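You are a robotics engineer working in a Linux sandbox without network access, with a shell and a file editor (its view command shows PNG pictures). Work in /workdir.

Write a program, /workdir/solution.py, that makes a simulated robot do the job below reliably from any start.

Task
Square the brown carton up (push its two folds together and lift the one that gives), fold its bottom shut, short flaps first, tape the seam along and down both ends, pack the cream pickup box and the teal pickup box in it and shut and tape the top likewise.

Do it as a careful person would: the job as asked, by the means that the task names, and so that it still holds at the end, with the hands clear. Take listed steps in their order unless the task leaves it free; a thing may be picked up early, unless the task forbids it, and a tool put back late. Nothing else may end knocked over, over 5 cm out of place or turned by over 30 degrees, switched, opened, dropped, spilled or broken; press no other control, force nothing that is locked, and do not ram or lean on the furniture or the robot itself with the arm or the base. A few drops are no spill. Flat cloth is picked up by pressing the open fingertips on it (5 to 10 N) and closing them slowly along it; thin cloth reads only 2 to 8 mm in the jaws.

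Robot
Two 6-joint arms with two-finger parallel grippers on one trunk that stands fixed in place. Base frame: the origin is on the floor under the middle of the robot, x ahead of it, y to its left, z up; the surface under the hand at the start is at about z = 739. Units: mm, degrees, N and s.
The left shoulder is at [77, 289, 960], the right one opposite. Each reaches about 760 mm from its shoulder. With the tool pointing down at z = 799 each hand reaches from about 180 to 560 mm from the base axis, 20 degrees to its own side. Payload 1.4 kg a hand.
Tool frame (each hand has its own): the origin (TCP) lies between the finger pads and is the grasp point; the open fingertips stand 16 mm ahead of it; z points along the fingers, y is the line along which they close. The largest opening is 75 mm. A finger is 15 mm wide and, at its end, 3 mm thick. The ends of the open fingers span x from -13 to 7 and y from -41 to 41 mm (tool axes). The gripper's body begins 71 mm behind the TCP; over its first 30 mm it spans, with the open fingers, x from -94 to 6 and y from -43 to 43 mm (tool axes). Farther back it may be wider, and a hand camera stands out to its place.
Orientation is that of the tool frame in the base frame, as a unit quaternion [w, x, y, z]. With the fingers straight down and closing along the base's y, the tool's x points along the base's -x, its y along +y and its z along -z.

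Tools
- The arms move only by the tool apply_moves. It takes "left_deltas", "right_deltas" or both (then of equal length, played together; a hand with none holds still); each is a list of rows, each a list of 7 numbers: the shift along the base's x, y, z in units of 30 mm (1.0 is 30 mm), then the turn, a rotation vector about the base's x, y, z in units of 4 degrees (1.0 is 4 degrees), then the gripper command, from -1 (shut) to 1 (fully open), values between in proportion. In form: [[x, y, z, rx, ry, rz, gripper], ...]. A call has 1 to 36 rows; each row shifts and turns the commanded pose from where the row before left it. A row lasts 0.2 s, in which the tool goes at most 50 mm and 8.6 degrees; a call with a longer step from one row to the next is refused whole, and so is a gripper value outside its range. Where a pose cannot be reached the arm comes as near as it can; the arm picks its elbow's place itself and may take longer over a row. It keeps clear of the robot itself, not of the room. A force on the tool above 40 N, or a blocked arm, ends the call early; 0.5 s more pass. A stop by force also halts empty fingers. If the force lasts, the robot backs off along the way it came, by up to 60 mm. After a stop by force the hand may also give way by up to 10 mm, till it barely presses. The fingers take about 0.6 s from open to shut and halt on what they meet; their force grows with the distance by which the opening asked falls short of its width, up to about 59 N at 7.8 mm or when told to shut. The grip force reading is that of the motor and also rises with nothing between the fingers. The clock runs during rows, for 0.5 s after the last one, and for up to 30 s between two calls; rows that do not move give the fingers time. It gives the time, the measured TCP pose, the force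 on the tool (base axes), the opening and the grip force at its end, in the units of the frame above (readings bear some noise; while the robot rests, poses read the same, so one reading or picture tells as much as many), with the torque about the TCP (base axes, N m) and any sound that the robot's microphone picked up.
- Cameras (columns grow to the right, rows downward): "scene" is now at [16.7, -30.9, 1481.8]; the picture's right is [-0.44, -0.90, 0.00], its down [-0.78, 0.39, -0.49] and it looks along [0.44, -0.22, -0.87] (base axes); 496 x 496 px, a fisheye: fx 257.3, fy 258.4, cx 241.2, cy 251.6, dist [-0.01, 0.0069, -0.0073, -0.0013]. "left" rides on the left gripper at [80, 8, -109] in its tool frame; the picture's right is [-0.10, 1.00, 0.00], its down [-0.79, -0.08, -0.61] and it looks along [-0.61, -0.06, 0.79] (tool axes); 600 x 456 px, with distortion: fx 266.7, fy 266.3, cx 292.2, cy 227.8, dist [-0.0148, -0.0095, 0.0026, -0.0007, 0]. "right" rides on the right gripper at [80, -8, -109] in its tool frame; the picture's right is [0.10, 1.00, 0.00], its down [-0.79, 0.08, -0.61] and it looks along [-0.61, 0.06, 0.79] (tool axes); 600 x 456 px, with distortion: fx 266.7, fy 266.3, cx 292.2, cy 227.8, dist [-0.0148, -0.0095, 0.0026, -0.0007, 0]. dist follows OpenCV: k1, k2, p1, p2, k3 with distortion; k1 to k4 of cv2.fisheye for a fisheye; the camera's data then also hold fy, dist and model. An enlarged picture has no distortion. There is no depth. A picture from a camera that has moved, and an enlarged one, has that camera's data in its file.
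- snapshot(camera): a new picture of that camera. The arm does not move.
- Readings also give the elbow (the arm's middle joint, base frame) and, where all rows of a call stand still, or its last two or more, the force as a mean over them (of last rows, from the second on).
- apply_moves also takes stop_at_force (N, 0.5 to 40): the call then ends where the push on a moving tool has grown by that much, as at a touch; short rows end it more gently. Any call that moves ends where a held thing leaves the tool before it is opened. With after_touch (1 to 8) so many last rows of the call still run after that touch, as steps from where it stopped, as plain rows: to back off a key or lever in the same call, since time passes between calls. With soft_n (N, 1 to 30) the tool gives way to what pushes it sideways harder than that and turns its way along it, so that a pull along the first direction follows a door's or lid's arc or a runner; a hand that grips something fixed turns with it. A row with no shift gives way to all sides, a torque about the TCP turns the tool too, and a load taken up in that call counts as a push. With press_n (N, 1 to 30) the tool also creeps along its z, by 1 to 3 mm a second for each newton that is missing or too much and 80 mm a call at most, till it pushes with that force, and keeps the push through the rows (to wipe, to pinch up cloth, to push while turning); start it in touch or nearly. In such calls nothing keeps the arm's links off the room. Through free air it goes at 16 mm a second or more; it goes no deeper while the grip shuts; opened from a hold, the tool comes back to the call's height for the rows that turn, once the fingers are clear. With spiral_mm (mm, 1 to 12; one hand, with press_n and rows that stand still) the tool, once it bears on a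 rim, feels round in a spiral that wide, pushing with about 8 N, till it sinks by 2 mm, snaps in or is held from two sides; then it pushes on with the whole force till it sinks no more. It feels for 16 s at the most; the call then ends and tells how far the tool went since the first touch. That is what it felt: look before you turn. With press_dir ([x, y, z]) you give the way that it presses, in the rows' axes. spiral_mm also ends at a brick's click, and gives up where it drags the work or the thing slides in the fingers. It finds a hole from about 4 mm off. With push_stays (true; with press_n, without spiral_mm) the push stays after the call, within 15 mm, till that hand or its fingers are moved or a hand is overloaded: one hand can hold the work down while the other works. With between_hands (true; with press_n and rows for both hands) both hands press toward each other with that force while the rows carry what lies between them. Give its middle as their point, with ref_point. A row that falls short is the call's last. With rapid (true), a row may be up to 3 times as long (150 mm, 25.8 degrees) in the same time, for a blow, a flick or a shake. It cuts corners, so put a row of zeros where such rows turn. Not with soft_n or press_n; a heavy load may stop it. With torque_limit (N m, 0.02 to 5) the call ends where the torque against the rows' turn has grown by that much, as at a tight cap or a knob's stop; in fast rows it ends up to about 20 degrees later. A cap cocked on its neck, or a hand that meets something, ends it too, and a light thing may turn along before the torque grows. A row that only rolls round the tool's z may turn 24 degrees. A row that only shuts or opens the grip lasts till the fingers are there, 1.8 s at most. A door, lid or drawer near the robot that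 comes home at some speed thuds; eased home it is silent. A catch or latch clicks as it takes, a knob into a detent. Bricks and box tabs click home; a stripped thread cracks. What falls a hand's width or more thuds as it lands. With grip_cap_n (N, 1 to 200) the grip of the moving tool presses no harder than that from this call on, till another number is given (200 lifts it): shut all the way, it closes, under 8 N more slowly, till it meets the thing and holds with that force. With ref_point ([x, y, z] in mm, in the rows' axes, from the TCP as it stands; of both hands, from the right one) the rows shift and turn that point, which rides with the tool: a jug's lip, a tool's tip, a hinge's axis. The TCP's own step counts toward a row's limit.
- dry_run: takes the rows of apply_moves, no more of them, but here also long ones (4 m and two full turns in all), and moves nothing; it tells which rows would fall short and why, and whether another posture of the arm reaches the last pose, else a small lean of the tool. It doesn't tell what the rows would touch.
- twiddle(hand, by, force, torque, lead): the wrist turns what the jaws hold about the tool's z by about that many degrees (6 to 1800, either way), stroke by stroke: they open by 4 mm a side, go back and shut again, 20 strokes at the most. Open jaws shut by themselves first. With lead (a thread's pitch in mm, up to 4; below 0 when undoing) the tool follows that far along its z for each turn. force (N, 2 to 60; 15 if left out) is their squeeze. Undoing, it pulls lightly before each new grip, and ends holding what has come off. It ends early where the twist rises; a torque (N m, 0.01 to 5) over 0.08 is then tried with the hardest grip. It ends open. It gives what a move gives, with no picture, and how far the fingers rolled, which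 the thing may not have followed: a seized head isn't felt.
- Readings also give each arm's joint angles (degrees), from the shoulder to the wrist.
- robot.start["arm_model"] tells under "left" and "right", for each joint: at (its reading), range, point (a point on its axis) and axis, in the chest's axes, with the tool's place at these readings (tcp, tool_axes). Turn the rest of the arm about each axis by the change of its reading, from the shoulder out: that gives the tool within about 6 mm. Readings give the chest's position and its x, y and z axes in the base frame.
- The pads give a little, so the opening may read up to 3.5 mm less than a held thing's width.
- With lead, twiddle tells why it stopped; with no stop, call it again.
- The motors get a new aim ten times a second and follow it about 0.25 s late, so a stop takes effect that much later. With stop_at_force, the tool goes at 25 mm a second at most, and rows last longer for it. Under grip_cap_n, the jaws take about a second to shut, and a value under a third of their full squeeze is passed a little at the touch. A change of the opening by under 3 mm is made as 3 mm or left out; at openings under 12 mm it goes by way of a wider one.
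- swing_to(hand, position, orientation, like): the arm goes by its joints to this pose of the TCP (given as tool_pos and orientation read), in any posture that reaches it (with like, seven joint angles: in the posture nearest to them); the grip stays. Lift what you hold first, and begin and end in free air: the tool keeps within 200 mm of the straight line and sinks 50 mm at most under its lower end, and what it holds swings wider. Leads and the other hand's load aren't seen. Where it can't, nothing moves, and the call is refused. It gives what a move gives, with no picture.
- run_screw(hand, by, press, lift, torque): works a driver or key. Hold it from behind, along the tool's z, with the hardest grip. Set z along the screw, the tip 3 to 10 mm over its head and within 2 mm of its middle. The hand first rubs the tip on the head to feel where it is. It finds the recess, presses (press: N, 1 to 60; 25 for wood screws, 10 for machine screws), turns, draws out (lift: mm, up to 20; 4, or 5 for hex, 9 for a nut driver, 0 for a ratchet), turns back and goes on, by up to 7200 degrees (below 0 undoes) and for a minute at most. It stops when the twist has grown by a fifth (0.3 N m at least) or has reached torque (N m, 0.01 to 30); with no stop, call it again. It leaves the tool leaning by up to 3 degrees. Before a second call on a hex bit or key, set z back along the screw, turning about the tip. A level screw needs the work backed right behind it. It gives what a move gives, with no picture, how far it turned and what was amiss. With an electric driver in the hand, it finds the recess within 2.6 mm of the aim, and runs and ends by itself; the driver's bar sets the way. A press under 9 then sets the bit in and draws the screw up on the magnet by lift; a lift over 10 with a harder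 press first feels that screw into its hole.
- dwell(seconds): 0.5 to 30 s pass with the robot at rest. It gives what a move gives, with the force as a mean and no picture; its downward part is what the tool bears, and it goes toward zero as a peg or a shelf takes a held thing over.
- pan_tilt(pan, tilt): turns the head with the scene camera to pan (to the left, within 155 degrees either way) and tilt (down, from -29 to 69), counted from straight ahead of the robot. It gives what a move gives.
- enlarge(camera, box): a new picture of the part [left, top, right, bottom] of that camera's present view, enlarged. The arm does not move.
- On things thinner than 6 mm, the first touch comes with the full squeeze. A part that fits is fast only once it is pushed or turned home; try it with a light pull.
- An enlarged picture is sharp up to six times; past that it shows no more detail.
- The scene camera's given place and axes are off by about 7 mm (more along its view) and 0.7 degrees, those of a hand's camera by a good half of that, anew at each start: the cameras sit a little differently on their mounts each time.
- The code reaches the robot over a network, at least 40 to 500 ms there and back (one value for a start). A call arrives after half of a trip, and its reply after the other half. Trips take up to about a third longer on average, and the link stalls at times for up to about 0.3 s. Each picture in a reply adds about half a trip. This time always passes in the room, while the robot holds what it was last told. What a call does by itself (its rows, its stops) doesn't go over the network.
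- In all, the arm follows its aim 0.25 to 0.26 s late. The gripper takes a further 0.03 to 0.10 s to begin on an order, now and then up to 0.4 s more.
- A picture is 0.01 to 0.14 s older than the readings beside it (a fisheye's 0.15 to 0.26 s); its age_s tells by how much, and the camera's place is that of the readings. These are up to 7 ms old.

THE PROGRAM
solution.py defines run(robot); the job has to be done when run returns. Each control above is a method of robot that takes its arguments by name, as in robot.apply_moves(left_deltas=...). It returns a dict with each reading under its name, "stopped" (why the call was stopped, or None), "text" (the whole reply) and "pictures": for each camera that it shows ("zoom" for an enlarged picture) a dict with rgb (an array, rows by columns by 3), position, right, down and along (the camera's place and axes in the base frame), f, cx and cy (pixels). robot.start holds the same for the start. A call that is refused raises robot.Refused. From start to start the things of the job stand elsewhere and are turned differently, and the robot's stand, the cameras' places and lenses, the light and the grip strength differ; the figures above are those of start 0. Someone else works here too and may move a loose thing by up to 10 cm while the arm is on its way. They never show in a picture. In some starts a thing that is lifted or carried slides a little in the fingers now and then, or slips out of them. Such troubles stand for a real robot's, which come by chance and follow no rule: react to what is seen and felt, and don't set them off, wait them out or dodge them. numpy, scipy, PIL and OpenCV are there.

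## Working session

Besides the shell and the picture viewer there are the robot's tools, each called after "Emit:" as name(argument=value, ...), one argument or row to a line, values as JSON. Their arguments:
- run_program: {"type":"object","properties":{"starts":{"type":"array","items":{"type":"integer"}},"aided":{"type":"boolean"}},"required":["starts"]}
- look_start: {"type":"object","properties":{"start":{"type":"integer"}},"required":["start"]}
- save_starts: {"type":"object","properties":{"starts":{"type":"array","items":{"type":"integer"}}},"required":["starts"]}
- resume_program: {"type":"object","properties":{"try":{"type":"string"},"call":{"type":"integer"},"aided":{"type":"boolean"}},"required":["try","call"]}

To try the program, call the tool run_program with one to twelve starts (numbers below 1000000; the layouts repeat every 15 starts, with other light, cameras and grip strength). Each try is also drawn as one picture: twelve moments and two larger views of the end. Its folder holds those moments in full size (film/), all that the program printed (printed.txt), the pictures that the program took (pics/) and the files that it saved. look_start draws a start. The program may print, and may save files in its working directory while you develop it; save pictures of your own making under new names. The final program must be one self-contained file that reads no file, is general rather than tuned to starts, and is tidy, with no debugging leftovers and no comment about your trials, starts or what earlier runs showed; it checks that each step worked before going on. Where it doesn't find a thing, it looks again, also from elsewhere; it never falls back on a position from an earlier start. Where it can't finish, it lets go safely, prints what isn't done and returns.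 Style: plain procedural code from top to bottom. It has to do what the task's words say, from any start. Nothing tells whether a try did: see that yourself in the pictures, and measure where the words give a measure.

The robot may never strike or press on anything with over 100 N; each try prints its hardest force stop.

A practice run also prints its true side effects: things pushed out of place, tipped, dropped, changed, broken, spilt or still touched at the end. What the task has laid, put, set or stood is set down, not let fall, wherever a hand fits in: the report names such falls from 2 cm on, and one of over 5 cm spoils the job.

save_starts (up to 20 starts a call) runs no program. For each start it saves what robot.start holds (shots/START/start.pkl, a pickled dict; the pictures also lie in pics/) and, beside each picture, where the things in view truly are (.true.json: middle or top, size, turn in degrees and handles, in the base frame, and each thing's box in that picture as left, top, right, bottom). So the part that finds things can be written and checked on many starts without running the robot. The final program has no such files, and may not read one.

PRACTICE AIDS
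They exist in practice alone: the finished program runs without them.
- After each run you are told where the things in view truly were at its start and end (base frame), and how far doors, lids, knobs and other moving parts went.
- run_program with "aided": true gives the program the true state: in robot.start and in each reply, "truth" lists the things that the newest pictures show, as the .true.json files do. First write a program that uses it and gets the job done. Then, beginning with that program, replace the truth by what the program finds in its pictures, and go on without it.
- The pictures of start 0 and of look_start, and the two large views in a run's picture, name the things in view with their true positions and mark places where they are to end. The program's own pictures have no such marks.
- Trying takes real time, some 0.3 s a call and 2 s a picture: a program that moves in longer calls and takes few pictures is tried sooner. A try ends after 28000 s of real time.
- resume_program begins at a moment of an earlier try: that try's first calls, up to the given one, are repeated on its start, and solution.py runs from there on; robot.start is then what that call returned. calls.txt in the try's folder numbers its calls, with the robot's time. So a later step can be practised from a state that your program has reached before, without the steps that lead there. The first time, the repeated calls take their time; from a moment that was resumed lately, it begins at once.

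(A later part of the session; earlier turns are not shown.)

```bash
cd /workdir; cat src/a_arm.py src/b_cam.py
```

```text
"""Erects a flat carton, tapes its bottom, packs two boxes in it and tapes its top.

Units are mm, degrees, N and s. Poses are true poses in the base frame unless they are called readings.
"""
import contextlib
import itertools

import cv2
import numpy as np
from scipy.spatial.transform import Rotation

X, Y, Z = np.eye(3)
HANDS = ("left", "right")
SIDE = {"left": 1, "right": -1}

# Joints: azimuth, shoulder, elbow, wrist pitch, wrist yaw, roll.
LOW = np.array([-140, -88, 16, -88, -88, -118.0])
HIGH = np.array([140, 118, 175, 88, 88, 118.0])
GIVE = np.degrees(1 / np.array([80, 80, 80, 10, 10, 10.0]))   # degrees per N m
STICTION = np.array([0.28, 0.7, 0.55, 0.43, 0.5, 0.38])       # degrees by which a joint trails its command
WRIST = np.array([-44, 0, -166.3])                            # in the tool frame
TCP, TIP = np.array([[0, 0, 0], [-3, 0, 16.0]])
TOE, HEEL = TIP + 10 * X, TIP - 10 * X                        # the tip's corners toward and away from the camera
NO_PUSH, NO_LOAD = np.zeros(6), (0, TCP)
PARK = (12, 5, 88, 70, 0, 0)

world = {}
arms = {}
things = {}
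fallen = set()


class Failed(Exception):
    """A step could not be done."""


class Disturbed(Failed):
    """A step was broken off: an arm was stopped, or a thing has slipped or been moved."""


# ---------------------------------------------------------------- geometry

def unit(v):
    v = np.asarray(v, float)
    return v / np.linalg.norm(v, axis=-1, keepdims=True)


def norm(v):
    return np.linalg.norm(v, axis=-1)


def sin(a):
    return np.sin(np.radians(a))


def cos(a):
    return np.cos(np.radians(a))


def wrap(a, period=360):
    return (a + period / 2) % period - period / 2


def heading(a):
    return np.array([cos(a), sin(a), 0.0])


def azimuth(v):
    return float(np.degrees(np.arctan2(v[1], v[0])))


def turn(vector):
    return Rotation.from_rotvec(np.radians(vector)).as_matrix()


def turn_of(matrix):
    return np.degrees(Rotation.from_matrix(matrix).as_rotvec())


def frame(z, x):
    """Tool axes with the fingers along z and the camera toward x."""
    z = unit(z)
    x = unit(x - z * (x @ z))
    return np.column_stack([x, np.cross(z, x), z])


def leaning(toward, tilt):
    """Tool axes with the fingers tilted from straight down toward a level direction, the camera underneath."""
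    return frame(toward * sin(tilt) - Z * cos(tilt), -toward * cos(tilt) - Z * sin(tilt))


# ---------------------------------------------------------------- the arms' model

def forward(hand, q):
    """The tool's position and axes, and a point and the axis of each joint."""
    base = world["chest"] + [60, 300 * SIDE[hand], 0]
    out, across = heading(q[0]), heading(q[0] + 90)
    bend, pitch = q[1] + q[2], q[1] + q[2] + q[3] - 90
    shoulder = base + 20 * out
    elbow = shoulder + 264 * (out * sin(q[1]) + Z * cos(q[1]))
    forearm = elbow + out * (245 * sin(bend) - 60 * cos(bend)) + Z * (245 * cos(bend) + 60 * sin(bend))
    ahead, up = out * cos(pitch) - Z * sin(pitch), out * sin(pitch) + Z * cos(pitch)
    wrist = forearm + 74 * ahead
    z, side = ahead * cos(q[4]) + across * sin(q[4]), across * cos(q[4]) - ahead * sin(q[4])
    axes = np.column_stack([side * sin(q[5]) - up * cos(q[5]), side * cos(q[5]) + up * sin(q[5]), z])
    return (wrist - axes @ WRIST, axes, np.array([base, shoulder, elbow, forearm, wrist, wrist]),
            np.array([Z, across, across, across, up, z]))


def inverse(hand, p, axes):
    """The joint angles for a pose, and how far they are from their limits (below 0: out of reach)."""
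    wrist = p + axes @ WRIST - world["chest"] - [60, 300 * SIDE[hand], 0]
    az = azimuth(wrist)
    local = turn(-az * Z) @ axes
    yaw = np.degrees(np.arcsin(np.clip(local[1, 2], -1, 1)))
    pitch = np.degrees(np.arctan2(-local[2, 2], local[0, 2]))
    x = (turn(pitch * Y) @ turn(yaw * Z)).T @ local[:, 0]
    r, height = np.hypot(wrist[0], wrist[1]) - 20 - 74 * cos(pitch), wrist[2] + 74 * sin(pitch)
    upper, lower = 264, np.hypot(245, 60)
    d = np.clip(np.hypot(r, height), 30, upper + lower - 1)
    shoulder = np.degrees(np.arctan2(r, height) - np.arccos((upper ** 2 + d * d - lower ** 2) / (2 * upper * d)))
    elbow = 180 + np.degrees(np.arctan2(60, 245) - np.arccos((upper ** 2 + lower ** 2 - d * d) / (2 * upper * lower)))
    q = np.array([az, shoulder, elbow, wrap(pitch + 90 - shoulder - elbow), yaw, np.degrees(np.arctan2(x[1], -x[2]))])
    beyond = np.hypot(r, height) - d
    return q, -beyond if beyond > 0 else min((q - LOW).min(), (HIGH - q).min())


def from_shoulder(hand, place):
    return np.array([place[0] - 60, place[1] - 300 * SIDE[hand], 0])


def torques(hand, q, push):
    """The joint torques that the arm's weight puts on it, and those that a push and the load in the hand call for."""
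    p, axes, points, pins = forward(hand, q)
    masses = [((points[1] + points[2]) / 2, 12, 1), ((points[2] + points[3]) / 2, 9, 2), (points[4], 4, 3),
              (p + axes @ [-44, 0, -130], 3.5, 4), (p + axes @ [-35, 0, -80], 6, 5)]
    levers = np.cross(pins, Z)
    own = sum(((at - points) * levers).sum(1) * weight * (np.arange(6) <= link) for at, weight, link in masses)
    weight, at = arms[hand]["load"]
    asked = np.cross(pins, p - points) @ push[:3] + pins @ push[3:] - ((p + axes @ at - points) * levers).sum(1) * weight
    return own / 1000, asked / 1000


def flex(torque):
    """How far the links lie past their motors under these torques."""
    return 0.07 * GIVE * torque + 0.17 * np.tanh(torque / 0.15)


def reading(hand):
    w, x, y, z = world["reply"][hand + "_orientation"]
    return np.array(world["reply"][hand + "_tool_pos"], float), Rotation.from_quat([x, y, z, w]).as_matrix()


def gap(hand):
    return world["reply"][hand + "_finger_gap"]


def strain(hand):
    """The torques that the soft joints bear, told from how far they stand off their commands."""
    arm = arms[hand]
    return (inverse(hand, *arm["command"])[0] - inverse(hand, *reading(hand))[0] - arm["lag"]) / GIVE


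def where(hand, at=None):
    """The tool's true pose, or the true place of a point of it."""
    q = inverse(hand, *reading(hand))[0]
    p, axes = forward(hand, q + arms[hand]["offset"] + flex(torques(hand, q, NO_PUSH)[0] - strain(hand)))[:2]
    p = p + arms[hand]["stand"]
    return (p, axes) if at is None else p + axes @ at


# ---------------------------------------------------------------- moving

def aim(place, axes, opening=None, force=(0, 0, 0), at=TIP):
    """A waypoint: the tool's point `at` is at `place` and presses with `force`; the jaws stand `opening` apart."""
    lever = axes @ at
    return np.asarray(place, float) - lever, axes, opening, np.r_[force, np.cross(lever, force)]


def shifted(hand, shift=(0, 0, 0), opening=None):
    """A waypoint without a push, beside the last one."""
    p, axes = arms[hand]["goal"][:2]
    return p + shift, axes, opening, NO_PUSH


def lowest(axes):
    """The lowest corner of the shut fingertips."""
    return min((corner + side * Y for corner in (TOE, HEEL) for side in (-3, 3)), key=lambda corner: axes[2] @ corner)


def leeway(hand, waypoints):
    """Like margin, but also minding the robot's front beam and the wall on the left."""
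    worst = margin(hand, waypoints)
    for p, axes, *_ in waypoints:
        parts = np.array([*forward(hand, inverse(hand, p, axes)[0])[2][3:5], p + axes @ [-50, 0, -86], p + axes @ [80, 0, -109]])
        from_wall = (world["wall"][0] - parts) @ world["wall"][1] - [90, 75, 65, 35]
        worst = min(worst, from_wall.min() / 2, (np.maximum(parts[:, 0] - 150, parts[:, 2] - 925) - [45, 45, 50, 20]).min() / 2)
    return worst


def margin(hand, waypoints):
    return min(inverse(hand, *w[:2])[1] for w in waypoints)


def command_for(hand, p, axes, push):
    """The command that brings the tool truly to a pose, allowing for offsets, softness and friction."""
    arm = arms[hand]
    q = inverse(hand, p - arm["stand"], axes)[0]
    own, asked = torques(hand, q, push)
    motor = q - arm["offset"] - flex(own - asked)
    arm["lag"] = np.clip(arm["lag"] + 2 * (motor - arm["motor"]), -STICTION, STICTION)
    arm["motor"] = motor
    return forward(hand, np.clip(motor + GIVE * asked + arm["lag"], LOW + 1, HIGH - 1))[:2]


def send(rows, **options):
    """Plays rows of apply_moves. Returns whether all of them ran."""
    for first in range(0, len(next(iter(rows.values()))), 36):
        part = {hand: np.array(rows[hand][first:first + 36]) for hand in rows}
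        reply = world["reply"] = world["robot"].apply_moves(**{hand + "_deltas": part[hand].tolist() for hand in part}, **options)
        if reply["stopped"]:
            after_stop(reply["stopped"], all(hand in rows and arms[hand]["goal"][3].any() for hand in HANDS))
            return False
        if "out of reach" in reply["text"] or "would meet" in reply["text"]:
            for hand in rows:
                take_stock(hand, arms[hand]["goal"][3])
            return False
        for hand in rows:
            for row in part[hand]:
                p, axes = arms[hand]["command"]
                arms[hand]["command"] = p + row[:3] * 30, turn(row[3:6] * 4) @ axes
    return True


def after_stop(why, squeezing):
    """Notes where a lost thing fell. Only hands that seem blocked by the thing between them may go on."""
    for hand, arm in arms.items():
        take_stock(hand)
        if arm["holds"] and "left the tool" in why and hand + " hand" in why:
            (name, grasp), (p, axes) = arm["holds"], where(hand)
            swing, values = axes @ grasp[1].T, things[name]
            things[name] = np.r_[on_table(p + swing @ (values[:3] - grasp[0])), azimuth(swing @ heading(values[3])), values[4:]]
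            arm.update(holds=None, load=NO_LOAD)
            take_stock(hand)
            fallen.add(name)
    if not (squeezing and "blocked (hand on" in why):
        raise Disturbed("an arm " + why)


def take_stock(hand, push=NO_PUSH):
    """Starts the bookkeeping of a hand afresh from its readings."""
    arm, q = arms[hand], inverse(hand, *reading(hand))[0]
    arm.update(command=forward(hand, q + GIVE * torques(hand, q, push)[1])[:2], lag=np.zeros(6), motor=q)
    arm["goal"] = (*where(hand), arm["goal"][2], push)


def move(left=None, right=None, speed=150, rate=36, **options):
    """Takes the hands through waypoints in step. After one that they cannot reach, they go on to the next."""
    paths = {hand: path if isinstance(path, list) else [path] for hand, path in zip(HANDS, (left, right)) if path}
    last = {hand: arms[hand]["command"] for hand in paths}
    rows = {hand: [] for hand in paths}
    for i in range(max(len(path) for path in paths.values())):
        legs = {}
        for hand, path in paths.items():
            a, b = arms[hand]["goal"], path[min(i, len(path) - 1)]
            b = arms[hand]["goal"] = (b[0], b[1], a[2] if b[2] is None else b[2], b[3])
            legs[hand] = a, b, turn_of(b[1] @ a[1].T)
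        count = max(1 + int(5 * max(norm(b[0] - a[0]) / speed, norm(twist) / rate, norm(b[3][:3] - a[3][:3]) / 16))
                    for a, b, twist in legs.values())
        for s in np.arange(1, count + 1) / count:
            steps = {}
            for hand, (a, b, twist) in legs.items():
                p, axes = command_for(hand, a[0] + s * (b[0] - a[0]), turn(s * twist) @ a[1], a[3] + s * (b[3] - a[3]))
                steps[hand] = np.r_[(p - last[hand][0]) / 30, turn_of(axes @ last[hand][1].T) / 4]
                last[hand] = p, axes
            parts = max(1 + int(max(norm(step[:3]) / 1.6, norm(step[3:]) / 2.1)) for step in steps.values())
            for hand, step in steps.items():
                rows[hand] += [np.r_[step / parts, np.clip(legs[hand][1][2] / 37.5 - 1, -1, 1)]] * parts
    if not send(rows, **options):
        lead = max(paths, key=lambda hand: len(paths[hand]))
        passed = 1 + np.argmin([norm(waypoint[0] - where(lead)[0]) for waypoint in paths[lead]])
        if passed < len(paths[lead]):
            move(**{hand: path[passed:] or path[-1] for hand, path in paths.items()}, speed=speed, rate=rate, **options)


def move_both(pairs, **how):
    move([pair[0] for pair in pairs], [pair[1] for pair in pairs], **how)


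def by_joints(hand, waypoint):
    """Waypoints that lead from the last one to this one with all joints turning evenly."""
    a, b = inverse(hand, *arms[hand]["goal"][:2])[0], inverse(hand, *waypoint[:2])[0]
    return [(*forward(hand, a + (b - a) * s)[:2], waypoint[2], NO_PUSH) for s in (0.2, 0.4, 0.6, 0.8)] + [waypoint]


def posture(hand, q, opening=0):
    """The waypoint at the left arm's joint angles q, mirrored for the right arm."""
    side = SIDE[hand]
    return (*forward(hand, np.array(q, float) * [side, 1, 1, 1, side, side])[:2], opening, NO_PUSH)


def fly(**goals):
    """Takes hands through free air to their goals, and there corrects the bookkeeping of their commands."""
    move(**{hand: by_joints(hand, goal) for hand, goal in goals.items()}, speed=220, rate=42)
    for hand, goal in goals.items():
        arm = arms[hand]
        (p, axes), (due, due_axes) = reading(hand), forward(hand, arm["motor"])[:2]
        if norm(p - due) > 4 or norm(turn_of(axes @ due_axes.T)) > 1.2:
            arm["command"] = arm["command"][0] + p - due, axes @ due_axes.T @ arm["command"][1]


def park(*hands):
    if hands:
        fly(**{hand: posture(hand, PARK, None) for hand in hands})


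def wait(seconds):
    world["reply"] = world["robot"].dwell(seconds=seconds)


def set_up(robot):
    world.update({"robot": robot, "reply": robot.start, "chest": np.array(robot.start["chest position"], float), "taped ends": 0})
    for hand in HANDS:
        arms[hand] = {"offset": np.zeros(6), "mount": np.zeros(6), "stand": np.zeros(3), "load": NO_LOAD, "holds": None,
                      "goal": (None, None, gap(hand))}
        take_stock(hand)


# ---------------------------------------------------------------- cameras

def picture(reply):
    """The one picture of a reply, with its camera as given."""
    given = next(iter(reply["pictures"].values()))
    u, _, v = np.linalg.svd(np.column_stack([given["right"], given["down"], given["along"]]))
    return {"rgb": np.ascontiguousarray(given["rgb"]), "place": np.array(given["position"], float), "axes": u @ v,
            "focal": np.array([given["f"], given.get("fy", given["f"])]), "middle": np.array([given["cx"], given["cy"]]),
            "model": given.get("model"), "dist": given.get("dist"), "arms": arm_blocks()}


def project(pic, points):
    local = (points - pic["place"]) @ pic["axes"]
    x, y, z = local[..., 0], local[..., 1], local[..., 2]
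    if pic["model"] == "fisheye":
        r = np.hypot(x, y) + 1e-9
        angle = np.arctan2(r, z)
        scale = angle * np.polyval([*pic["dist"][::-1], 1], angle ** 2) / r
        x, y = x * scale, y * scale
    else:
        x, y = x / np.maximum(z, 1e-3), y / np.maximum(z, 1e-3)
        if pic["model"] == "radial":
            k1, k2, p1, p2, k3 = pic["dist"]
            r2 = np.minimum(x * x + y * y, 3)
            scale = np.polyval([k3, k2, k1, 1], r2)
            x, y = x * scale + 2 * p1 * x * y + p2 * (r2 + 2 * x * x), y * scale + p1 * (r2 + 2 * y * y) + 2 * p2 * x * y
    return np.stack([x, y], -1) * pic["focal"] + pic["middle"]


def sample(image, pixels):
    pixels = pixels.astype(np.float32)
    return cv2.remap(image, pixels[..., 0], pixels[..., 1], cv2.INTER_LINEAR)


def sheet(corner, across, down, width, height):
    """A grid of points on a plane."""
    return corner + np.arange(width)[None, :, None] * across + np.arange(height)[:, None, None] * down


def head_corrected(pic, error):
    return {**pic, "place": pic["place"] + error[:3], "axes": turn(error[3:]) @ pic["axes"]}


def hand_corrected(pic, arm):
    """A hand's picture with its camera put where it truly was."""
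    hand, q = pic["hand"], pic["joints"]
    (p0, axes0), (p1, axes1) = forward(hand, q)[:2], forward(hand, q + arm["offset"] + pic["flex"])[:2]
    return {**pic, "place": p1 + arm["stand"] + axes1 @ (axes0.T @ (pic["place"] - p0) + arm["mount"][:3]),
            "axes": axes1 @ turn(arm["mount"][3:]) @ axes0.T @ pic["axes"]}


def look(at, radius):
    """An enlarged picture from the head of what lies within a radius of a place."""
    wide = world["wide"]
    half = np.degrees(np.arctan(radius / norm(at - wide["place"]))) * np.radians(wide["focal"][0])
    middle = np.clip(project(wide, np.array(at, float)), half, wide["rgb"].shape[0] - half - 1)
    box = np.r_[middle - half, middle + half].astype(int).tolist()
    return head_corrected(picture(world["robot"].enlarge(camera="scene", box=box)), world["head error"])


def look_from(hand):
    """A picture from a hand, with its camera as read."""
    q = inverse(hand, *reading(hand))[0]
    bent = flex(torques(hand, q, NO_PUSH)[0] - strain(hand)) - [0.16 * arms[hand]["lag"][0] / STICTION[0], 0, 0, 0, 0, 0]
    return {**picture(world["robot"].snapshot(camera=hand)), "hand": hand, "joints": q, "flex": bent}


# ---------------------------------------------------------------- calibration

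def features(pic, plane):
    """Upright SIFT features of a picture laid on a plane: their places on it, their pixels and their descriptors."""
    pixels = project(pic, sheet(*plane))
    grey = cv2.cvtColor(pic["rgb"], cv2.COLOR_RGB2GRAY)
    free = np.full(grey.shape, 255, np.uint8)
    if "hand" in pic:
        cv2.fillPoly(free, [np.array([(290, 180), (390, 320), (470, 330), (470, 456), (110, 456), (110, 330), (190, 320)])], 0)
    flat, sift = sample(grey, pixels), cv2.SIFT_create(contrastThreshold=0.02)
    found = sift.detect(flat, cv2.erode(sample(free, pixels), np.ones((9, 9), np.uint8)))
    found = list({k.pt: cv2.KeyPoint(*k.pt, k.size, 0, k.response, k.octave) for k in found if k.size < 20}.values())
    if not found:
        return np.zeros((0, 3)), np.zeros((0, 2)), np.zeros((0, 128))
    found, descriptors = sift.compute(flat, found)
    places = plane[0] + np.array([k.pt for k in found]) @ np.array(plane[1:3])
    return places, project(pic, places), descriptors


def match(heads, views):
    """Features of the head's pictures, and their sightings in the hands' pictures as (view, feature, column, row)."""
    slope = unit([0.25, 0, 1])
    planes = [(np.array([800, 600, 750.0]), -Y, -X, 1300, 650), (np.array([620, 350, 740]) + slope * 380, -Y, -slope, 700, 480)]
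    eye, points, sightings = heads[0]["place"], [], []
    for plane in planes:
        places, _, known = (np.vstack(part) for part in zip(*(features(pic, plane) for pic in heads)))
        for i, view in enumerate(views):
            seen, pixels, descriptors = features(view, plane)
            unlike = np.sqrt(np.maximum(0, (descriptors ** 2).sum(1)[:, None] + (known ** 2).sum(1) - 2 * descriptors @ known.T))
            off_plane = abs(unit(seen - view["place"]) @ unit(np.cross(places - eye, view["place"] - eye)).T)
            unlike[(off_plane > 0.16) | (norm(seen[:, None] - places) > 170)] = 1e4
            for row, pixel in zip(unlike, pixels):
                j = row.argmin()
                if row[j] < 230 and row[j] < 0.75 * row[norm(places - places[j]) > 4].min():
                    sightings.append((i, len(points) + j, *pixel))
        points += list(places)
    return np.array(points), np.array(sightings)


def arm_errors(errors, hand):
    own = errors[6 + 15 * HANDS.index(hand):]
    return {"offset": own[:6], "mount": own[6:12], "stand": own[12:15]}


def adjust(eye, views, points, sightings):
    """Fits joint offsets, camera mounts and feature depths to the sightings. Also counts each view's good ones."""
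    view = sightings[:, 0].astype(int)
    used, point = np.unique(sightings[:, 1].astype(int), return_inverse=True)
    rays, guess = unit(points[used] - eye), norm(points[used] - eye)
    spread = np.array([5, 4, 6] + [0.4] * 3 + ([1, 0.7, 0.7, 2, 2, 2] + [2.3] * 3 + [0.23] * 3 + [7] * 3) * 2)

    def places(errors, depth):
        return eye + errors[:3] + rays @ turn(errors[3:6]).T * depth[:, None]

    def misses(errors, depth):
        spots, result = places(errors, depth), np.zeros((len(view), 2))
        for i, pic in enumerate(views):
            result[view == i] = project(hand_corrected(pic, arm_errors(errors, pic["hand"])), spots[point[view == i]])
        return np.clip(result - sightings[:, 2:], -300, 300)

    errors, depth = np.zeros(36), guess.copy()
    for scale in np.repeat([25, 10, 4, 2, 1.2], 4):
        miss = misses(errors, depth)
        weight = 1 / (1 + (norm(miss) / scale) ** 2) ** 2 / scale ** 2
        weight *= np.minimum(1, 25 / (np.bincount(view, weight) * scale ** 2 + 1))[view]
        by_error = np.stack([(misses(errors + step * 1e-3, depth) - miss) * 1e3 for step in np.eye(36)], -1)
        by_depth = (misses(errors, depth + 1e-3) - miss) * 1e3
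        link = np.zeros((len(depth), 36))
        np.add.at(link, point, np.einsum("n,nki,nk->ni", weight, by_error, by_depth))
        firmness = np.bincount(point, weight * (by_depth ** 2).sum(1)) + 1e-5
        pull = np.bincount(point, weight * (by_depth * miss).sum(1)) + 1e-5 * (depth - guess)
        normal = np.einsum("n,nki,nkj->ij", weight, by_error, by_error) + np.diag(spread ** -2.0) - link.T @ (link / firmness[:, None])
        slope = np.einsum("n,nki,nk->i", weight, by_error, miss) + errors / spread ** 2 - link.T @ (pull / firmness)
        step = -np.linalg.solve(normal, slope)
        errors, depth = errors + step, depth + np.clip(-(pull + link @ step) / firmness, -60, 60)
    return errors, np.bincount(view, norm(misses(errors, depth)) < 2, len(views))


SURVEY = [(-6, 19, 95, 65, -16, -5), (-29, 24, 90, 68, -10, -11), (-21, 26, 104, 50, -28, 22), (-15, 22, 79, 80, 17, 70),
          (-20, 20, 106, 50, 9, 93), (-35, 1, 119, 27, 33, 62), (-13, 7, 129, 26, -6, -19), (-14, 32, 101, 58, -13, -46),
          (-7, 16, 112, 41, -48, -69), (0, 5, 129, 15, -46, -67)]


def calibrate():
    """Finds the joints' offsets and the cameras' true places from what all three cameras see of the table."""
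    world["robot"].pan_tilt(pan=0, tilt=62)
    park(*HANDS)
    world.update({"wide": picture(world["robot"].snapshot(camera="scene")), "head error": np.zeros(6)})
    heads = [look(np.array([540, y, 780]), 340) for y in (200, -220)]
    views = []
    for q in SURVEY:
        fly(**{hand: posture(hand, q) for hand in HANDS})
        wait(0.5)
        views += [look_from(hand) for hand in HANDS]
    park(*HANDS)
    errors, counts = adjust(heads[0]["place"], views, *match(heads, views))
    for i, hand in enumerate(HANDS):
        if (counts[i::2] >= 8).sum() < 4:
            raise Failed("the %s hand's camera could not be matched to the head's" % hand)
        arms[hand].update(arm_errors(errors, hand))
        arms[hand]["goal"] = (*where(hand), 0, NO_PUSH)
    world["head error"] = errors[:6]
    world["wide"] = head_corrected(world["wide"], errors[:6])
    return [head_corrected(pic, errors[:6]) for pic in heads] + [hand_corrected(pic, arms[pic["hand"]]) for pic in views]
```

```bash
cd /workdir; cat src/d_see.py
```

```text
# ---------------------------------------------------------------- the things

TABLE = 739                                        # roughly; it is measured in the survey
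LENGTH, WIDTH, BOARD, FLAP = 200, 140, 3.5, 71     # the carton, measured inside
LONG_HINGE, SHORT_HINGE, LEG = 45.5, 41.5, 116.5   # from the middle of the walls to the hinges and to the long flaps' edges
BOXES, BOX_WEIGHT, PACKING_TILT = ("cream box", "teal box"), 1.2, 12
PLAIN = {"carton": 0.32, "gun": 0.42, "cream box": 0.5, "teal box": 0.5}    # the share of its edges that shows in plain view


def carton_blocks(middle, axes, corner, flaps):
    """The carton's walls and flaps. The flaps' angles run short, short, long, long, first at the upper end."""
    blocks, sides = [], (heading(corner), X)
    for i, (kind, sign) in enumerate(itertools.product((0, 1), (1, -1))):
        along, hinge, span = sides[kind], (SHORT_HINGE, LONG_HINGE)[kind], (WIDTH, LENGTH)[kind]
        out = np.cross(along, Z) * sign * (1, -1)[kind]
        wall = sides[1 - kind] * sign * (LENGTH, WIDTH)[kind] / 2 + out * BOARD / 2
        blocks.append([wall, along * span / 2, Z * hinge, out * BOARD / 2])
        for up, angle in ((Z, flaps[i]), (-Z, flaps[4 + i])):
            way, face = up * cos(angle) - out * sin(angle), out * cos(angle) + up * sin(angle)
            blocks.append([wall + up * hinge + way * FLAP / 2, along * (span / 2 - 3), way * FLAP / 2, face * BOARD / 2])
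    return placed(np.array(blocks), middle, axes)


def lying_carton(values):
    """x, y, z: the table under the middle of the lower wall; yaw; the walls' angle."""
    axes = turn(values[3] * Z) @ turn(90 * X)
    middle = values[:3] + axes @ (Y * BOARD + heading(values[4]) * WIDTH / 2)
    return carton_blocks(middle, axes, values[4], open_flaps())


def open_flaps():
    """The flaps' angles before the end that is next has been folded."""
    return np.repeat([0, 90 * world["taped ends"]], 4)


def standing_carton(values):
    """x, y, z: the middle of the walls; yaw; the walls' angle; the eight flaps' angles."""
    return carton_blocks(values[:3], turn(values[3] * Z), values[4], values[5:])


def pickup_box(values):
    """x, y, z: under its middle; yaw; length, width, height."""
    return block(values[:3] + Z * values[6] / 2, turn(values[3] * Z), values[4:])[None]


def leaflet(values):
    """x, y, z: the middle of its front's lower edge; yaw; how far it leans back."""
    axes = turn(values[3] * Z) @ turn(values[4] * Y)
    return block(values[:3] + axes[:, 2] * 152, axes, (1, 423, 304))[None]


def ring(middle, radius, count):
    return [block(middle + radius * heading(a), turn(a * Z), (0.4, 6.3 * radius / count, 0.4)) for a in np.arange(count) * 360 / count]


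# The gun's frame lies in the middle of its handle: x toward the roller, y toward the roll, z up as it lies on its side.
ROLLER, HUB, GUN_HEIGHT, GUN_WEIGHT, GUN_MASS_AT = np.array([233, -33, 0]), np.array([127, 27, 0]), 29, 5.1, np.array([100, 15, -3])
GUN = np.array([block([1.5, 0, 0], np.eye(3), (129, 22, 30)), *ring(HUB + 25 * Z, 37, 12), *ring(HUB + 25 * Z, 53.5, 16),
                *ring(ROLLER + 24 * Z, 11, 8)])


def placed(blocks, middle, axes):
    return blocks @ axes.T + np.outer([1, 0, 0, 0], middle)


def lying_gun(values):
    """x, y, z: the table under the middle of its handle; yaw."""
    return placed(GUN, values[:3] + Z * GUN_HEIGHT, turn(values[3] * Z))


def arm_blocks():
    """Rough blocks round the arms, for telling what they hide."""
    blocks = []
    for hand in HANDS:
        p, axes = where(hand)
        parts = [block([-44, 0, -86], np.eye(3), (100, 90, 36)), block([-44, 0, -150], np.eye(3), (64, 64, 100))]
        parts += [block([x, side * (gap(hand) + y) / 2, z], np.eye(3), (length, y, 42))
                  for side in (-1, 1) for x, y, z, length in ((-14, 12, -5, 42), (-35, 26, -47, 76))]
        blocks += list(placed(np.array(parts), p, axes))
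        joints = forward(hand, inverse(hand, p, axes)[0])[2]
        blocks += [block((a + b) / 2, frame(b - a, unit([1, 2, 3])), (70, 70, norm(b - a) + 50)) for a, b in zip(joints[1:3], joints[2:4])]
    return blocks


# ---------------------------------------------------------------- finding them

def on_table(place):
    """The point of the table's top under a place."""
    return np.array([place[0], place[1], world["table"] @ [place[0], place[1], 1]])


def colours(pic, points):
    return np.log(sample(pic["rgb"], project(pic, points)) + 15.0)


def right_way_round(values, pic):
    """The flat carton as given or turned end for end, whichever has its slits where the picture is dark."""
    def lightness(option):
        along, across = heading(option[3]), heading(option[3] + 90)
        slits = [sheet(option[:3] + along * 30 + across * side * 52 + Z * 10, along, across * side, 21, 55) for side in (-1, 1)]
        return sum(profile.min() - np.median(profile) for profile in (colours(pic, slit).mean((0, 2)) for slit in slits))

    return min(values, np.r_[values[:3] + WIDTH * heading(values[3]), wrap(values[3] + 180), values[4:]], key=lightness)


def by_its_handle(values, pic):
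    """The gun turned about its roll so that its handle lies where the picture is reddest."""
    def redness(option):
        along, across = heading(option[3]), heading(option[3] + 90)
        handle = sheet(option[:3] - along * 56 - across * 10 + Z * (GUN_HEIGHT + 5), along * 2, across * 2, 56, 11)
        return colours(pic, handle).mean((0, 1)) @ [1, -1, 0]

    hub = values[:3] + turn(values[3] * Z) @ HUB
    return max((np.r_[hub - turn(yaw * Z) @ HUB, yaw] for yaw in range(-180, 180)), key=redness)


def box_colour(values, pic):
    along, across = heading(values[3]), heading(values[3] + 90)
    top = np.median(colours(pic, sheet(values[:3] - along * 42 - across * 20 + Z * values[6], along, across, 84, 40)), (0, 1))
    round_it = np.median(colours(pic, values[:3] + np.array([[85 * heading(a) for a in range(0, 360, 5)]])), (0, 1))
    red, _, blue = top - round_it
    return "teal box" if blue - red > 0.55 and red < 0 else "cream box" if blue > 0.12 and red > -0.05 else None


def find_boxes(pic, level):
    for _ in range(8):
        box = search(pickup_box, np.array([440, -170, level, 0, 96, 52, 34.5]), 260, range(-90, 90, 6), [pic], 5)
        box, share = refine(pickup_box, box, [4, 4, 0, 3, 2, 1, 1], [pic], (5, 2, 0))
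        if share > 0.35 and box_colour(box, pic):
            things.setdefault(box_colour(box, pic), box)
        if all(name in things for name in BOXES):
            return
        pic = without(pic, pickup_box(box))
    raise Failed("the two pickup boxes were not found")


def left_edge(pic, gun):
    """A point on the table's edge to the left of the gun, where a wall may stand, and the way out across it."""
    lines, first = [], np.array([430, max(480, corners(lying_gun(gun))[:, 1].max()), gun[2]])
    for slant in range(-14, 15):
        along, out = heading(slant), heading(slant + 90)
        shades = colours(pic, sheet(first - along * 150, out * 2, along * 5, 125, 60))
        steps = np.percentile(norm(shades[:, 4:] - shades[:, :-4]), 40, axis=0)
        lines += [(min(step, 0.4) + step / 50 - i / 1000, first + out * (2 * i + 4), out) for i, step in enumerate(steps) if step > 0.2]
    return max(lines, key=lambda line: line[0], default=(0, Y * 730, Y))[1:]


def survey(views):
    """Finds the leaflet, the flat carton, the tape gun and the two boxes, and from them the table's top."""
    things.clear()
    stand = search(leaflet, np.array([620, 50, TABLE, 0, 30]), 220, range(-24, 25, 4), [from_above([850, 50, TABLE], 520)], 8)
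    stand = things["leaflet"] = refine(leaflet, stand, [10, 10, 10, 3, 2], views[:2] + views[12:18])[0]
    pic = without(from_above([420, 60, TABLE], 400), leaflet(stand))
    flat = search(lying_carton, np.array([400, 100, TABLE, 0, 2]), 240, range(-180, 180, 4), [pic], 8)
    flat = right_way_round(refine(lying_carton, flat, [6, 6, 6, 3, 0], [pic])[0], pic)
    flat = things["carton"] = refine(lying_carton, flat, [6, 5, 8, 2, 0], views)[0]
    pic = without(from_above([420, 400, flat[2]], 360), leaflet(stand), lying_carton(flat))
    gun = search(lying_gun, np.array([380, 430, flat[2], 0]), 240, range(-180, 180, 4), [pic], 8)
    things["gun"], share = refine(lying_gun, by_its_handle(gun, pic), [6, 6, 0, 3], [pic])
    if share < 0.35:
        raise Failed("the tape gun was not found")
    world["wall"] = left_edge(pic, things["gun"])
    find_boxes(without(from_above([440, -170, flat[2]], 340), leaflet(stand), lying_carton(flat)), flat[2])
    for name, model in (("gun", lying_gun), *zip(BOXES, [pickup_box] * 2)):
        closer, share = refine(model, things[name], [3, 3, 4, 1, 1, 1, 0.5][:len(things[name])], views, (5, 2, 0))
        if share > 0.3:
            things[name] = closer
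    feet = np.array([values[:3] for values in things.values() if abs(values[2] - flat[2]) < 9])
    world["table"] = np.linalg.lstsq(np.r_[feet * [1, 1, 0] + Z, [120 * X, 120 * Y]], np.r_[feet[:, 2], 0, 0], rcond=None)[0]
    for values in things.values():
        values[:3] = on_table(values)
    world["gun's place"] = things["gun"]
    world["middle"] = np.clip(stand[0] + stand[1] * np.tan(np.radians(stand[3])) - 190, 350, 410)


def sight(model, values, spread, hand=None, known=()):
    """Fits a model to a new picture, both where it is expected and wherever near by it may have been moved to."""
    points = corners(model(values))
    middle = points.mean(0)
    pic = from_above(middle, norm(points - middle).max() + 90, hand)
    stayed, share = refine(model, values, spread, [pic])
    moved = search(model, stayed, 130, values[3] + np.arange(-45, 46, 5), [without(pic, *known)])
    if norm(moved[:2] - stayed[:2]) > 6 or abs(moved[3] - stayed[3]) > 4:
        moved, better = refine(model, np.r_[moved[:4], values[4:]], spread, [pic])
        if better > 1.15 * share:
            return moved, better, pic
    return stayed, share, pic


def seek(name, model, values, spread, hand=None):
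    """Sights a thing where it is expected. If it has fallen or is not plainly there, searches the table, also for a box on its side."""
    known = [pickup_box(things[box]) for box in BOXES if box != name and name in BOXES]
    near = sight(model, values, spread, hand, known)
    if near[1] > PLAIN[name] and name not in fallen:
        return near
    fallen.discard(name)
    middle = on_table([400, np.clip(values[1], -150, 300)])
    pic = without(from_above(middle, 440), leaflet(things["leaflet"]), *known)
    fits = [near]
    for shape in [values[4:], values[[4, 6, 5]]] if name in BOXES else [values[4:]]:
        guess = search(model, np.r_[middle[:2], values[2:4], shape], 330, values[3] + np.arange(-90, 90, 6), [pic], 7)
        if name == "gun":
            guess = by_its_handle(guess, pic)
        if hand or norm((guess - near[0])[:7]) > 12:
            fits.append(sight(model, guess, spread, None, known))
    return max(fits, key=lambda fit: fit[1])


def measure(name, model, spread, hand=None):
    """Brings a thing's values up to date. If it is not seen, the free hands make way and the head looks again."""
    for _ in range(3):
        values, share, pic = seek(name, model, things[name], spread, hand)
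        if share > 0.8 * PLAIN[name]:
            seen = BOXES[box_colour(values, pic) == BOXES[1]] if name in BOXES else name
            things[seen] = values
            if seen == name:
                return values
        park(*[h for h in HANDS if not arms[h]["goal"][3].any() and not arms[h]["holds"]])
        hand = None
    raise Failed("the %s was lost from sight" % name)


def recognise(options):
    """Measures the carton as that one of several (model, values) which a new picture bears out best. Returns its index."""
    park(*HANDS)
    pic = from_above(on_table(things["carton"]) + Z * 70, 330)
    fits = []
    for model, values in options:
        found = search(model, values, 160, values[3] + np.arange(-36, 37, 6), [pic])
        fits.append(refine(model, found, ([6, 6, 0, 3, 6] + [6] * 8)[:len(values)], [pic]))
    best = int(np.argmax([share for _, share in fits]))
    things["carton"] = fits[best][0]
    measure("carton", options[best][0], ([3, 3, 0, 1, 2] + [4] * 8)[:len(things["carton"])])
    return best


def check_carton(model):
    """Looks whether the hands still stand as they should to the carton that they are about to touch."""
    before, hands = things["carton"], where("right")[0]
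    now = measure("carton", model, ([3, 3, 0, 1, 1] + [1] * 8)[:len(before)])
    if norm(now[:4] - before[:4]) + norm(where("right")[0] - hands) > 8:
        raise Disturbed("the carton has moved")
```

```bash
cd /workdir; cat src/e_take.py src/i_pack.py src/j_run.py
```

```text
# ---------------------------------------------------------------- taking and putting down the boxes and the gun

# A thing's model, the hand for it, the jaws' opening round it and their squeeze.
HANDLING = {"gun": (lying_gun, "left", 52, 200), **dict.fromkeys(BOXES, (pickup_box, "right", 75, 12))}


def raised(waypoint, height, opening=None):
    return waypoint[0] + Z * height, waypoint[1], opening, NO_PUSH


def box_grasp(values, tilt=PACKING_TILT):
    """Across the box, with the camera toward the end that suits the right arm."""
    radial = azimuth(from_shoulder("right", values))
    return aim(values[:3] + Z * (values[6] - 3), leaning(heading(radial + wrap(values[3] - radial, 180)), tilt), at=TCP)


def gun_grasp(values, tilt=-15):
    """On the handle, leaning away from the roll. With a tilt below 0, as for taping, the camera is toward the roll."""
    along = heading(values[3])
    spot = values[:3] + along * (48 if tilt < 0 else min(35, 7 + tilt)) + Z * (GUN_HEIGHT - 8)
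    return aim(spot, leaning(np.sign(tilt) * along, tilt), at=TCP)


def grasp_on(name, values, *tilt):
    return (gun_grasp if name == "gun" else box_grasp)(values, *tilt)


def ease(name, values, *tilt):
    """How easily a thing that lies so can be taken; below 0 it cannot."""
    return leeway(HANDLING[name][1], [raised(grasp_on(name, values, *tilt), height) for height in (0, 100)])


def see_thing(name, hand=None):
    return measure(name, HANDLING[name][0], [5, 5, 1.5 if hand else 0, 3, 0, 0, 0][:len(things[name])], hand)


def take(name, *tilt):
    """Grips a thing on the table, after a last look from close by."""
    _, hand, opening, squeeze = HANDLING[name]
    for _ in range(6):
        before = things[name]
        if ease(name, before, *tilt) < -8:
            raise Disturbed("the %s is out of reach" % name)
        fly(**{hand: raised(grasp_on(name, before, *tilt), 85, opening)})
        values = see_thing(name, hand)
        grasp = grasp_on(name, values, *tilt)
        if norm(where(hand)[0] - raised(grasp, 85)[0]) > 20 or norm(turn_of(where(hand)[1] @ grasp[1].T)) > 12:
            continue
        move(**{hand: raised(grasp, 45)})
        move(**{hand: grasp}, speed=70)
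        if where(hand)[0][2] < grasp[0][2] + 5:
            move(**{hand: [shifted(hand, opening=0)] * 8}, grip_cap_n=squeeze)
            if abs(gap(hand) - (22 if name == "gun" else values[5])) < 6:
                mass_at = values[:3] + turn(values[3] * Z) @ GUN_MASS_AT + Z * GUN_HEIGHT - grasp[0]
                arms[hand].update(holds=(name, grasp), load=(GUN_WEIGHT, mass_at @ grasp[1]) if name == "gun" else (BOX_WEIGHT, TCP))
                return
        move(**{hand: [shifted(hand, opening=opening)] * 3 + [raised(grasp, 85)]})
    raise Failed("the %s could not be gripped" % name)


def let_go(hand, place):
    """Lowers what a hand holds till it stands, and draws the open hand up."""
    opening = HANDLING[arms[hand]["holds"][0]][2]
    move(**{hand: raised(place, 12)}, speed=90)
    move(**{hand: raised(place, 0)}, speed=30)
    arms[hand].update(holds=None, load=NO_LOAD)
    move(**{hand: [raised(place, -1)] * 2 + [raised(place, -1, opening)] * 4})
    move(**{hand: raised(place, 85)}, grip_cap_n=200)


def back_out():
    """Takes the hands off the carton, sets down what they hold where it was taken, and parks them."""
    for hand in [hand for hand in HANDS if norm(where(hand)[0] - posture(hand, PARK)[0]) > 40]:
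        opening = 30 if 1 < gap(hand) < 12 else None
        back = -40 * where(hand)[1][:, 2]
        move(**{hand: [shifted(hand, opening=opening)] * 3 + [shifted(hand, back + Z * up) for up in (10, 130)]}, speed=70)
    park(*[hand for hand in HANDS if not arms[hand]["holds"]])
    for hand in [hand for hand in HANDS if arms[hand]["holds"]]:
        fly(**{hand: raised(arms[hand]["holds"][1], 170)})
        let_go(hand, arms[hand]["holds"][1])
        park(hand)


def attempt(step, *arguments):
    """Returns whether a step ran undisturbed. If it did not, the hands have made way for a new look."""
    try:
        step(*arguments)
        return True
    except Disturbed:
        try:
            back_out()
        except Disturbed:
            back_out()
        return False


def lies_at(name, goal):
    now, due = (corners(HANDLING[name][0](values)).mean(0) for values in (things[name], goal))
    return norm(now - due) < 20 and abs(wrap(things[name][3] - goal[3], 360 if name == "gun" else 180)) < 8


def carry(name, goal):
    tilts = (-15, -5, 28, 40, 15) if name == "gun" else (0, 8, -8, 16, -16, 24, 32, 40)
    tilt = max(tilts, key=lambda option: min(10, ease(name, things[name], option), ease(name, goal, option)))
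    hand, height, place = HANDLING[name][1], 15 if name == "gun" else 45, grasp_on(name, goal, tilt)
    take(name, tilt)
    move(**{hand: [shifted(hand, Z * height), raised(place, height)]}, speed=90)
    let_go(hand, place)
    things[name] = goal
    see_thing(name, hand)
    park(hand)


def shift_thing(name, goal):
    """Carries a thing to another place on the table, unless it is there."""
    for _ in range(6):
        if lies_at(name, goal):
            return
        if not attempt(carry, name, goal):
            see_thing(name)
    raise Failed("the %s could not be put in its place" % name)


# ---------------------------------------------------------------- making room

def bare_table(pic, own):
    """The part of a picture that shows bare table, going by the colour round the part `own`."""
    mix = np.array([[0.1, 0.1, 0.1], [1, -1, 0], [0, 1, -1]]).T
    fine, coarse = (np.log(rgb + 15.0) @ mix for rgb in (cv2.GaussianBlur(pic["rgb"], (0, 0), 1.2), cv2.medianBlur(pic["rgb"], 25)))
    usual = np.median(coarse[(cv2.dilate(own.astype(np.uint8), np.ones((41, 41))) > 0) & ~own], 0)
    return (norm(fine - coarse) < 0.08) & (norm(coarse - usual) < 0.16) | own


def free_place(name, needed):
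    """A near place for a thing that is bare, outside the needed areas and easy to reach; where it lies, if that will do."""
    values = see_thing(name)
    body, middle = corners(HANDLING[name][0](values)), values[:3]
    foot, pic = body * [1, 1, 0] + Z * values[2], from_above(middle, 340)
    taken = np.any([outline(pic, corners(area[None]) * [1, 1, 0] + Z * values[2], 0) for area in needed], 0)
    if ease(name, values) > 5 and (taken & outline(pic, foot, 0)).sum() < 150:
        return values
    covered, elbow_room = ~bare_table(pic, outline(pic, np.r_[body, foot], 12)), outline(pic, middle[None], 52)
    shifts = sheet(np.array([340, 340, 0]), -Y * 340 / 56, -X * 340 / 56, 112, 112)
    options = []
    for twist in range(-100, 101, 5):
        shape = outline(pic, (foot - middle) @ turn(twist * Z).T + middle, 10)
        overlap = sum(weight * cv2.filter2D(np.float32(mask), -1, np.float32(part))[::5, ::5]
                      for weight, mask, part in ((0.3, taken, shape), (2, covered, shape | elbow_room)))
        costs = norm(shifts) + abs(twist) + overlap
        options += [(cost, *shift, twist) for cost, shift in zip(costs[costs < 1500], shifts[costs < 1500])]
    least, best = np.inf, None
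    for cost, *shift, twist in sorted(options):
        if cost > least:
            break
        goal = np.r_[on_table(middle + shift), values[3] + twist, values[4:]]
        cost += np.interp(ease(name, goal), [2, 6, 12], [500, 120, 0], left=np.inf)
        if cost < least:
            least, best = cost, goal
    if best is None:
        raise Failed("there is no room to put the %s aside" % name)
    return best


def make_room(names, also_needed=()):
    """Moves things out of the carton's and the hands' way, to where they can be taken for packing or taping."""
    needed = [block([world["middle"], 43, 0], np.eye(3), (200, 514, 1)), block(work_place(18) - X * 15, np.eye(3), (270, 464, 1))]
    for name in sorted(names, key=lambda name: -abs(things[name][1])):
        shift_thing(name, free_place(name, [*needed, *also_needed]))


def work_place(y):
    return on_table([min(world["middle"], 375), y])


def flat_middle(values):
    return values[:3] + heading(values[3]) * WIDTH / 2


def next_slide(values):
    """The flat carton's values along its next slide toward the place for squaring, and the line across which it is held."""
    rest = wrap(-90 - values[3])
    lines = [line for line in (0, 180, 90, -90) if abs(wrap(line - rest)) < 56]
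    twist, line = max(((np.clip(rest, -48 - wrap(line - rest), 48 - wrap(line - rest)), line) for line in lines),
                      key=lambda option: option[0] * rest)
    way = (on_table([world["middle"], -22]) - flat_middle(values)) * (1 if twist == rest else 0.5)
    return [np.r_[flat_middle(values) + s * way - heading(values[3] + s * twist) * WIDTH / 2, values[3] + s * twist, values[4]]
            for s in np.linspace(0, 1, 7)], line


def slide_grip(values, line, out=0, up=0, squeeze=0):
    """Both hands' fingertips at opposite edges of the flat carton."""
    across, half = heading(values[3] + line), (LENGTH + WIDTH) / 2 if line % 180 == 0 else LONG_HINGE + FLAP
    grip = []
    for hand, side in SIDE.items():
        edge = on_table(flat_middle(values) - side * across * half)
        if side * cos(line) < -0.5:
            edge = edge + WIDTH * (heading(values[3]) * (cos(values[4]) - 1) + Z * max(0, sin(values[4] - 6)))
        away = from_shoulder(hand, edge)
        axes = frame(leaning(unit(away), np.interp(norm(away), [420, 580], [0, 40]))[:, 2], side * (Y - across))
        grip.append(aim(edge - side * across * out + Z * (up + axes[2] @ (HEEL - lowest(axes))), axes, 0, side * across * squeeze, HEEL))
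    return grip


def swept_areas(values):
    """What the flat carton and the fingertips pass over on the way to the place for squaring."""
    areas = []
    for _ in range(4):
        path, line = next_slide(values)
        areas += [block(flat_middle(step), turn(step[3] * Z), (360, 253, 1)) for step in path]
        areas += [block(tip[0], np.eye(3), (50, 50, 1)) for step in path[::6] for tip in slide_grip(step, line, 20)]
        values = path[-1]
    return areas


def off_middle(values):
    """How far the lying carton is from the place for squaring; up to 1 will do."""
    return max(abs(wrap(values[3] + 90)) / 7, norm(flat_middle(values)[:2] - [world["middle"], -15]) / 22)


def touch_table(pair):
    """Lowers both hands' fingertips to waypoints on the table till it stops them, and corrects their heights by that."""
    move_both([[raised(waypoint, 10) for waypoint in pair]], speed=80)
    going = {hand: (waypoint, where(hand)[0][2] - 10) for hand, waypoint in zip(HANDS, pair)}
    if any(level > waypoint[0][2] + 10 for waypoint, level in going.values()):
        raise Disturbed("something lies under the fingertips")
    for height in range(6, -13, -3):
        move(**{hand: raised(waypoint, height) for hand, (waypoint, _) in going.items()}, speed=12)
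        for hand in [hand for hand, (_, level) in going.items() if where(hand)[0][2] - level > height + 3.5]:
            arm, tip = arms[hand], where(hand, lowest(where(hand)[1]))
            excess = np.clip(tip[2] - on_table(tip)[2], -7, 7)
            arm.update(stand=arm["stand"] - Z * excess, mount=arm["mount"] - [0, 0, excess, 0, 0, 0], goal=raised(arm["goal"], -excess, 0))
            del going[hand]
        if not going:
            return


def slide(values):
    path, line = next_slide(values)
    fly(**dict(zip(HANDS, slide_grip(values, line, 18, 75))))
    check_carton(lying_carton)
    touch_table(slide_grip(values, line, 18))
    move_both([slide_grip(values, line, *step) for step in ((18, 2), (0, 2, 3), (0, 1, 7))], speed=30)
    move_both([slide_grip(step, line, 0, 1, 7) for step in path[1:]], speed=50)
    move_both([slide_grip(path[-1], line, *step) for step in ((0, 2, 2), (15, 8), (18, 75))], speed=100)
    things["carton"] = path[-1]


def slide_carton():
    """Slides the flat carton between the fingertips to the middle, with its folds to the left and right."""
    way_is_clear = False
    for _ in range(9):
        values = measure("carton", lying_carton, [8, 8, 0, 4, 0])
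        if not way_is_clear:
            make_room(HANDLING, swept_areas(values))
        if off_middle(values) < 1:
            return
        way_is_clear = attempt(slide, values)
    raise Failed("the flat carton could not be slid to the middle")


# ---------------------------------------------------------------- turning the carton over and packing it

def tipping(values, lying, place):
    """The lines through the carton, a little behind its centre of weight, as it is tipped forward by a quarter turn."""
    half, to_flaps, to_bottom = WIDTH / 2 + BOARD, LEG, LONG_HINGE + BOARD / 2
    behind, ahead, height = (22, to_bottom + 22, half) if lying else (12, half + 12, to_flaps - 8)
    yaw = values[3] + 180 * lying
    start, lines = on_table(values) + heading(yaw + 90) * behind, []
    for s in np.linspace(0, 1, 10):
        up = height * cos(90 * s) + ahead * sin(90 * s) + (7 if 0 < s < 1 else -2 * s)
        lines.append(np.r_[start + s * (place - start) + Z * up, yaw + s * (90 - yaw), 88 * s - 48])
    return lines


def turn_over():
    """Turns the carton onto its taped bottom by two quarter turns."""
    make_room(HANDLING)
    turn_carton(0, 90)
    place, quarters = work_place(0), 0
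    stages = [(standing_carton, np.r_[place + Z * LEG, 90, 90, open_flaps()[::-1]]),
              (lying_carton, np.r_[place, -90, 90]),
              (standing_carton, np.r_[place + Z * (LONG_HINGE + BOARD / 2), 90, 90, open_flaps()])]
    for _ in range(7):
        attempt(carry_by_end_walls, stages[quarters][0], tipping(things["carton"], quarters, place), 12)
        quarters = recognise(stages)
        if quarters == 2:
            return
    raise Failed("the carton could not be turned over")


def packing(values, box, side, roll, aside, up=0):
    """The held box in or over one side of the carton, rolled so that the hand leans away from that side's wall.

    The boxes go toward the left hand's end, which leaves the other short flap room to be creased.
    """
    along, across = carton_axes(values)
    floor = on_table(values) + along * 22 + Z * 2 * BOARD
    height = (box[6] - 3) * cos(roll) + box[5] / 2 * sin(roll) + up
    return aim(floor + side * across * aside + Z * height, turn(side * roll * along) @ leaning(along, PACKING_TILT), at=TCP)


def put_in(name, side, roll, aside):
    """Sets a box down on the carton's bottom."""
    take(name)
    box = things[name]
    move(right=shifted("right", Z * 110), speed=120)
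    fly(right=aim(on_table(things["carton"]) + [0, -230, 220], leaning(heading(45), PACKING_TILT), at=TCP))
    check_carton(standing_carton)
    values = things["carton"]
    move(right=packing(values, box, side, 0, aside, 175), speed=120)
    way_in = [packing(values, box, side, roll * s, aside, up) for s, up in ((0, 150), (0.7, 85), (1, 40), (1, 0))]
    move(right=way_in, speed=50)
    arms["right"].update(holds=None, load=NO_LOAD)
    things[name] = np.r_[on_table(way_in[-1][0]), values[3], box[4:]]
    move(right=[shifted("right")] * 2 + [shifted("right", opening=box[5] + 7)] * 4)
    move(right=way_in[::-1], speed=60, grip_cap_n=200)


def in_carton(name):
    return (abs(np.array(carton_axes(things["carton"])) @ (things[name][:3] - things["carton"][:3])) < [LENGTH / 2, WIDTH / 2]).all()


def seen_inside(name):
    """Looks into the carton from the right hand for the box's colour."""
    floor, (along, across) = on_table(things["carton"]), carton_axes(things["carton"])
    move(right=aim(floor - along * 20 + Z * 205, leaning(along, PACKING_TILT), 75, at=TCP))
    pic = hand_corrected(look_from("right"), arms["right"])
    park("right")
    red, green, _ = cv2.blur(colours(pic, sheet(floor + Z * 40 - along * 95 - across * 65, along, across, 190, 130)), (5, 5)).T
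    card = green - red < np.percentile(green - red, 30)
    tint, light = (shade - np.median(shade[card]) for shade in (green - red, green))
    return np.mean((tint > 0.3) & (light > -0.2) if name == "teal box" else (tint > 0.06) & (light > 0.45)) > 0.05


def pack(name, side, roll, aside):
    for _ in range(8):
        place = see_thing(name)[:2]
        if in_carton(name):
            return
        if norm(place - things["carton"][:2]) < 235:
            turn_carton(min(place[1] + 280, 160), 90)
        make_room([name])
        turn_carton(0, 90)
        if not attempt(put_in, name, side, roll, aside):
            see_flaps(things["carton"][5:9], (5, 6, 7, 8))
        if seen_inside(name):
            return
    raise Failed("the %s could not be packed" % name)


# ---------------------------------------------------------------- the job

def find_things():
    """Calibrates and surveys, and does both once more if something is missed."""
    try:
        survey(calibrate())
    except Failed:
        survey(calibrate())


def erect():
    slide_carton()
    stand_up()


def close_end():
    fold_short_flaps()
    shut_and_tape()


def pack_boxes():
    turn_over()
    pack("cream box", -1, 18, 29)
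    pack("teal box", 1, 14, 24)


def put_gun_back():
    see_thing("gun")
    shift_thing("gun", world["gun's place"])


def run(robot):
    set_up(robot)
    steps = [("finding the things", find_things), ("squaring the carton", erect), ("shutting and taping its bottom", close_end),
             ("packing the boxes", pack_boxes), ("shutting and taping its top", close_end), ("putting the tape gun back", put_gun_back)]
    for i, (_, step) in enumerate(steps):
        try:
            step()
        except (Failed, robot.Refused) as trouble:
            print("Stopped, because %s. Not done: %s." % (trouble, "; ".join(what for what, _ in steps[i:])))
            with contextlib.suppress(Failed, robot.Refused):
                attempt(back_out)
            return
    print("The carton is packed, and its bottom and top are shut and taped.")
```

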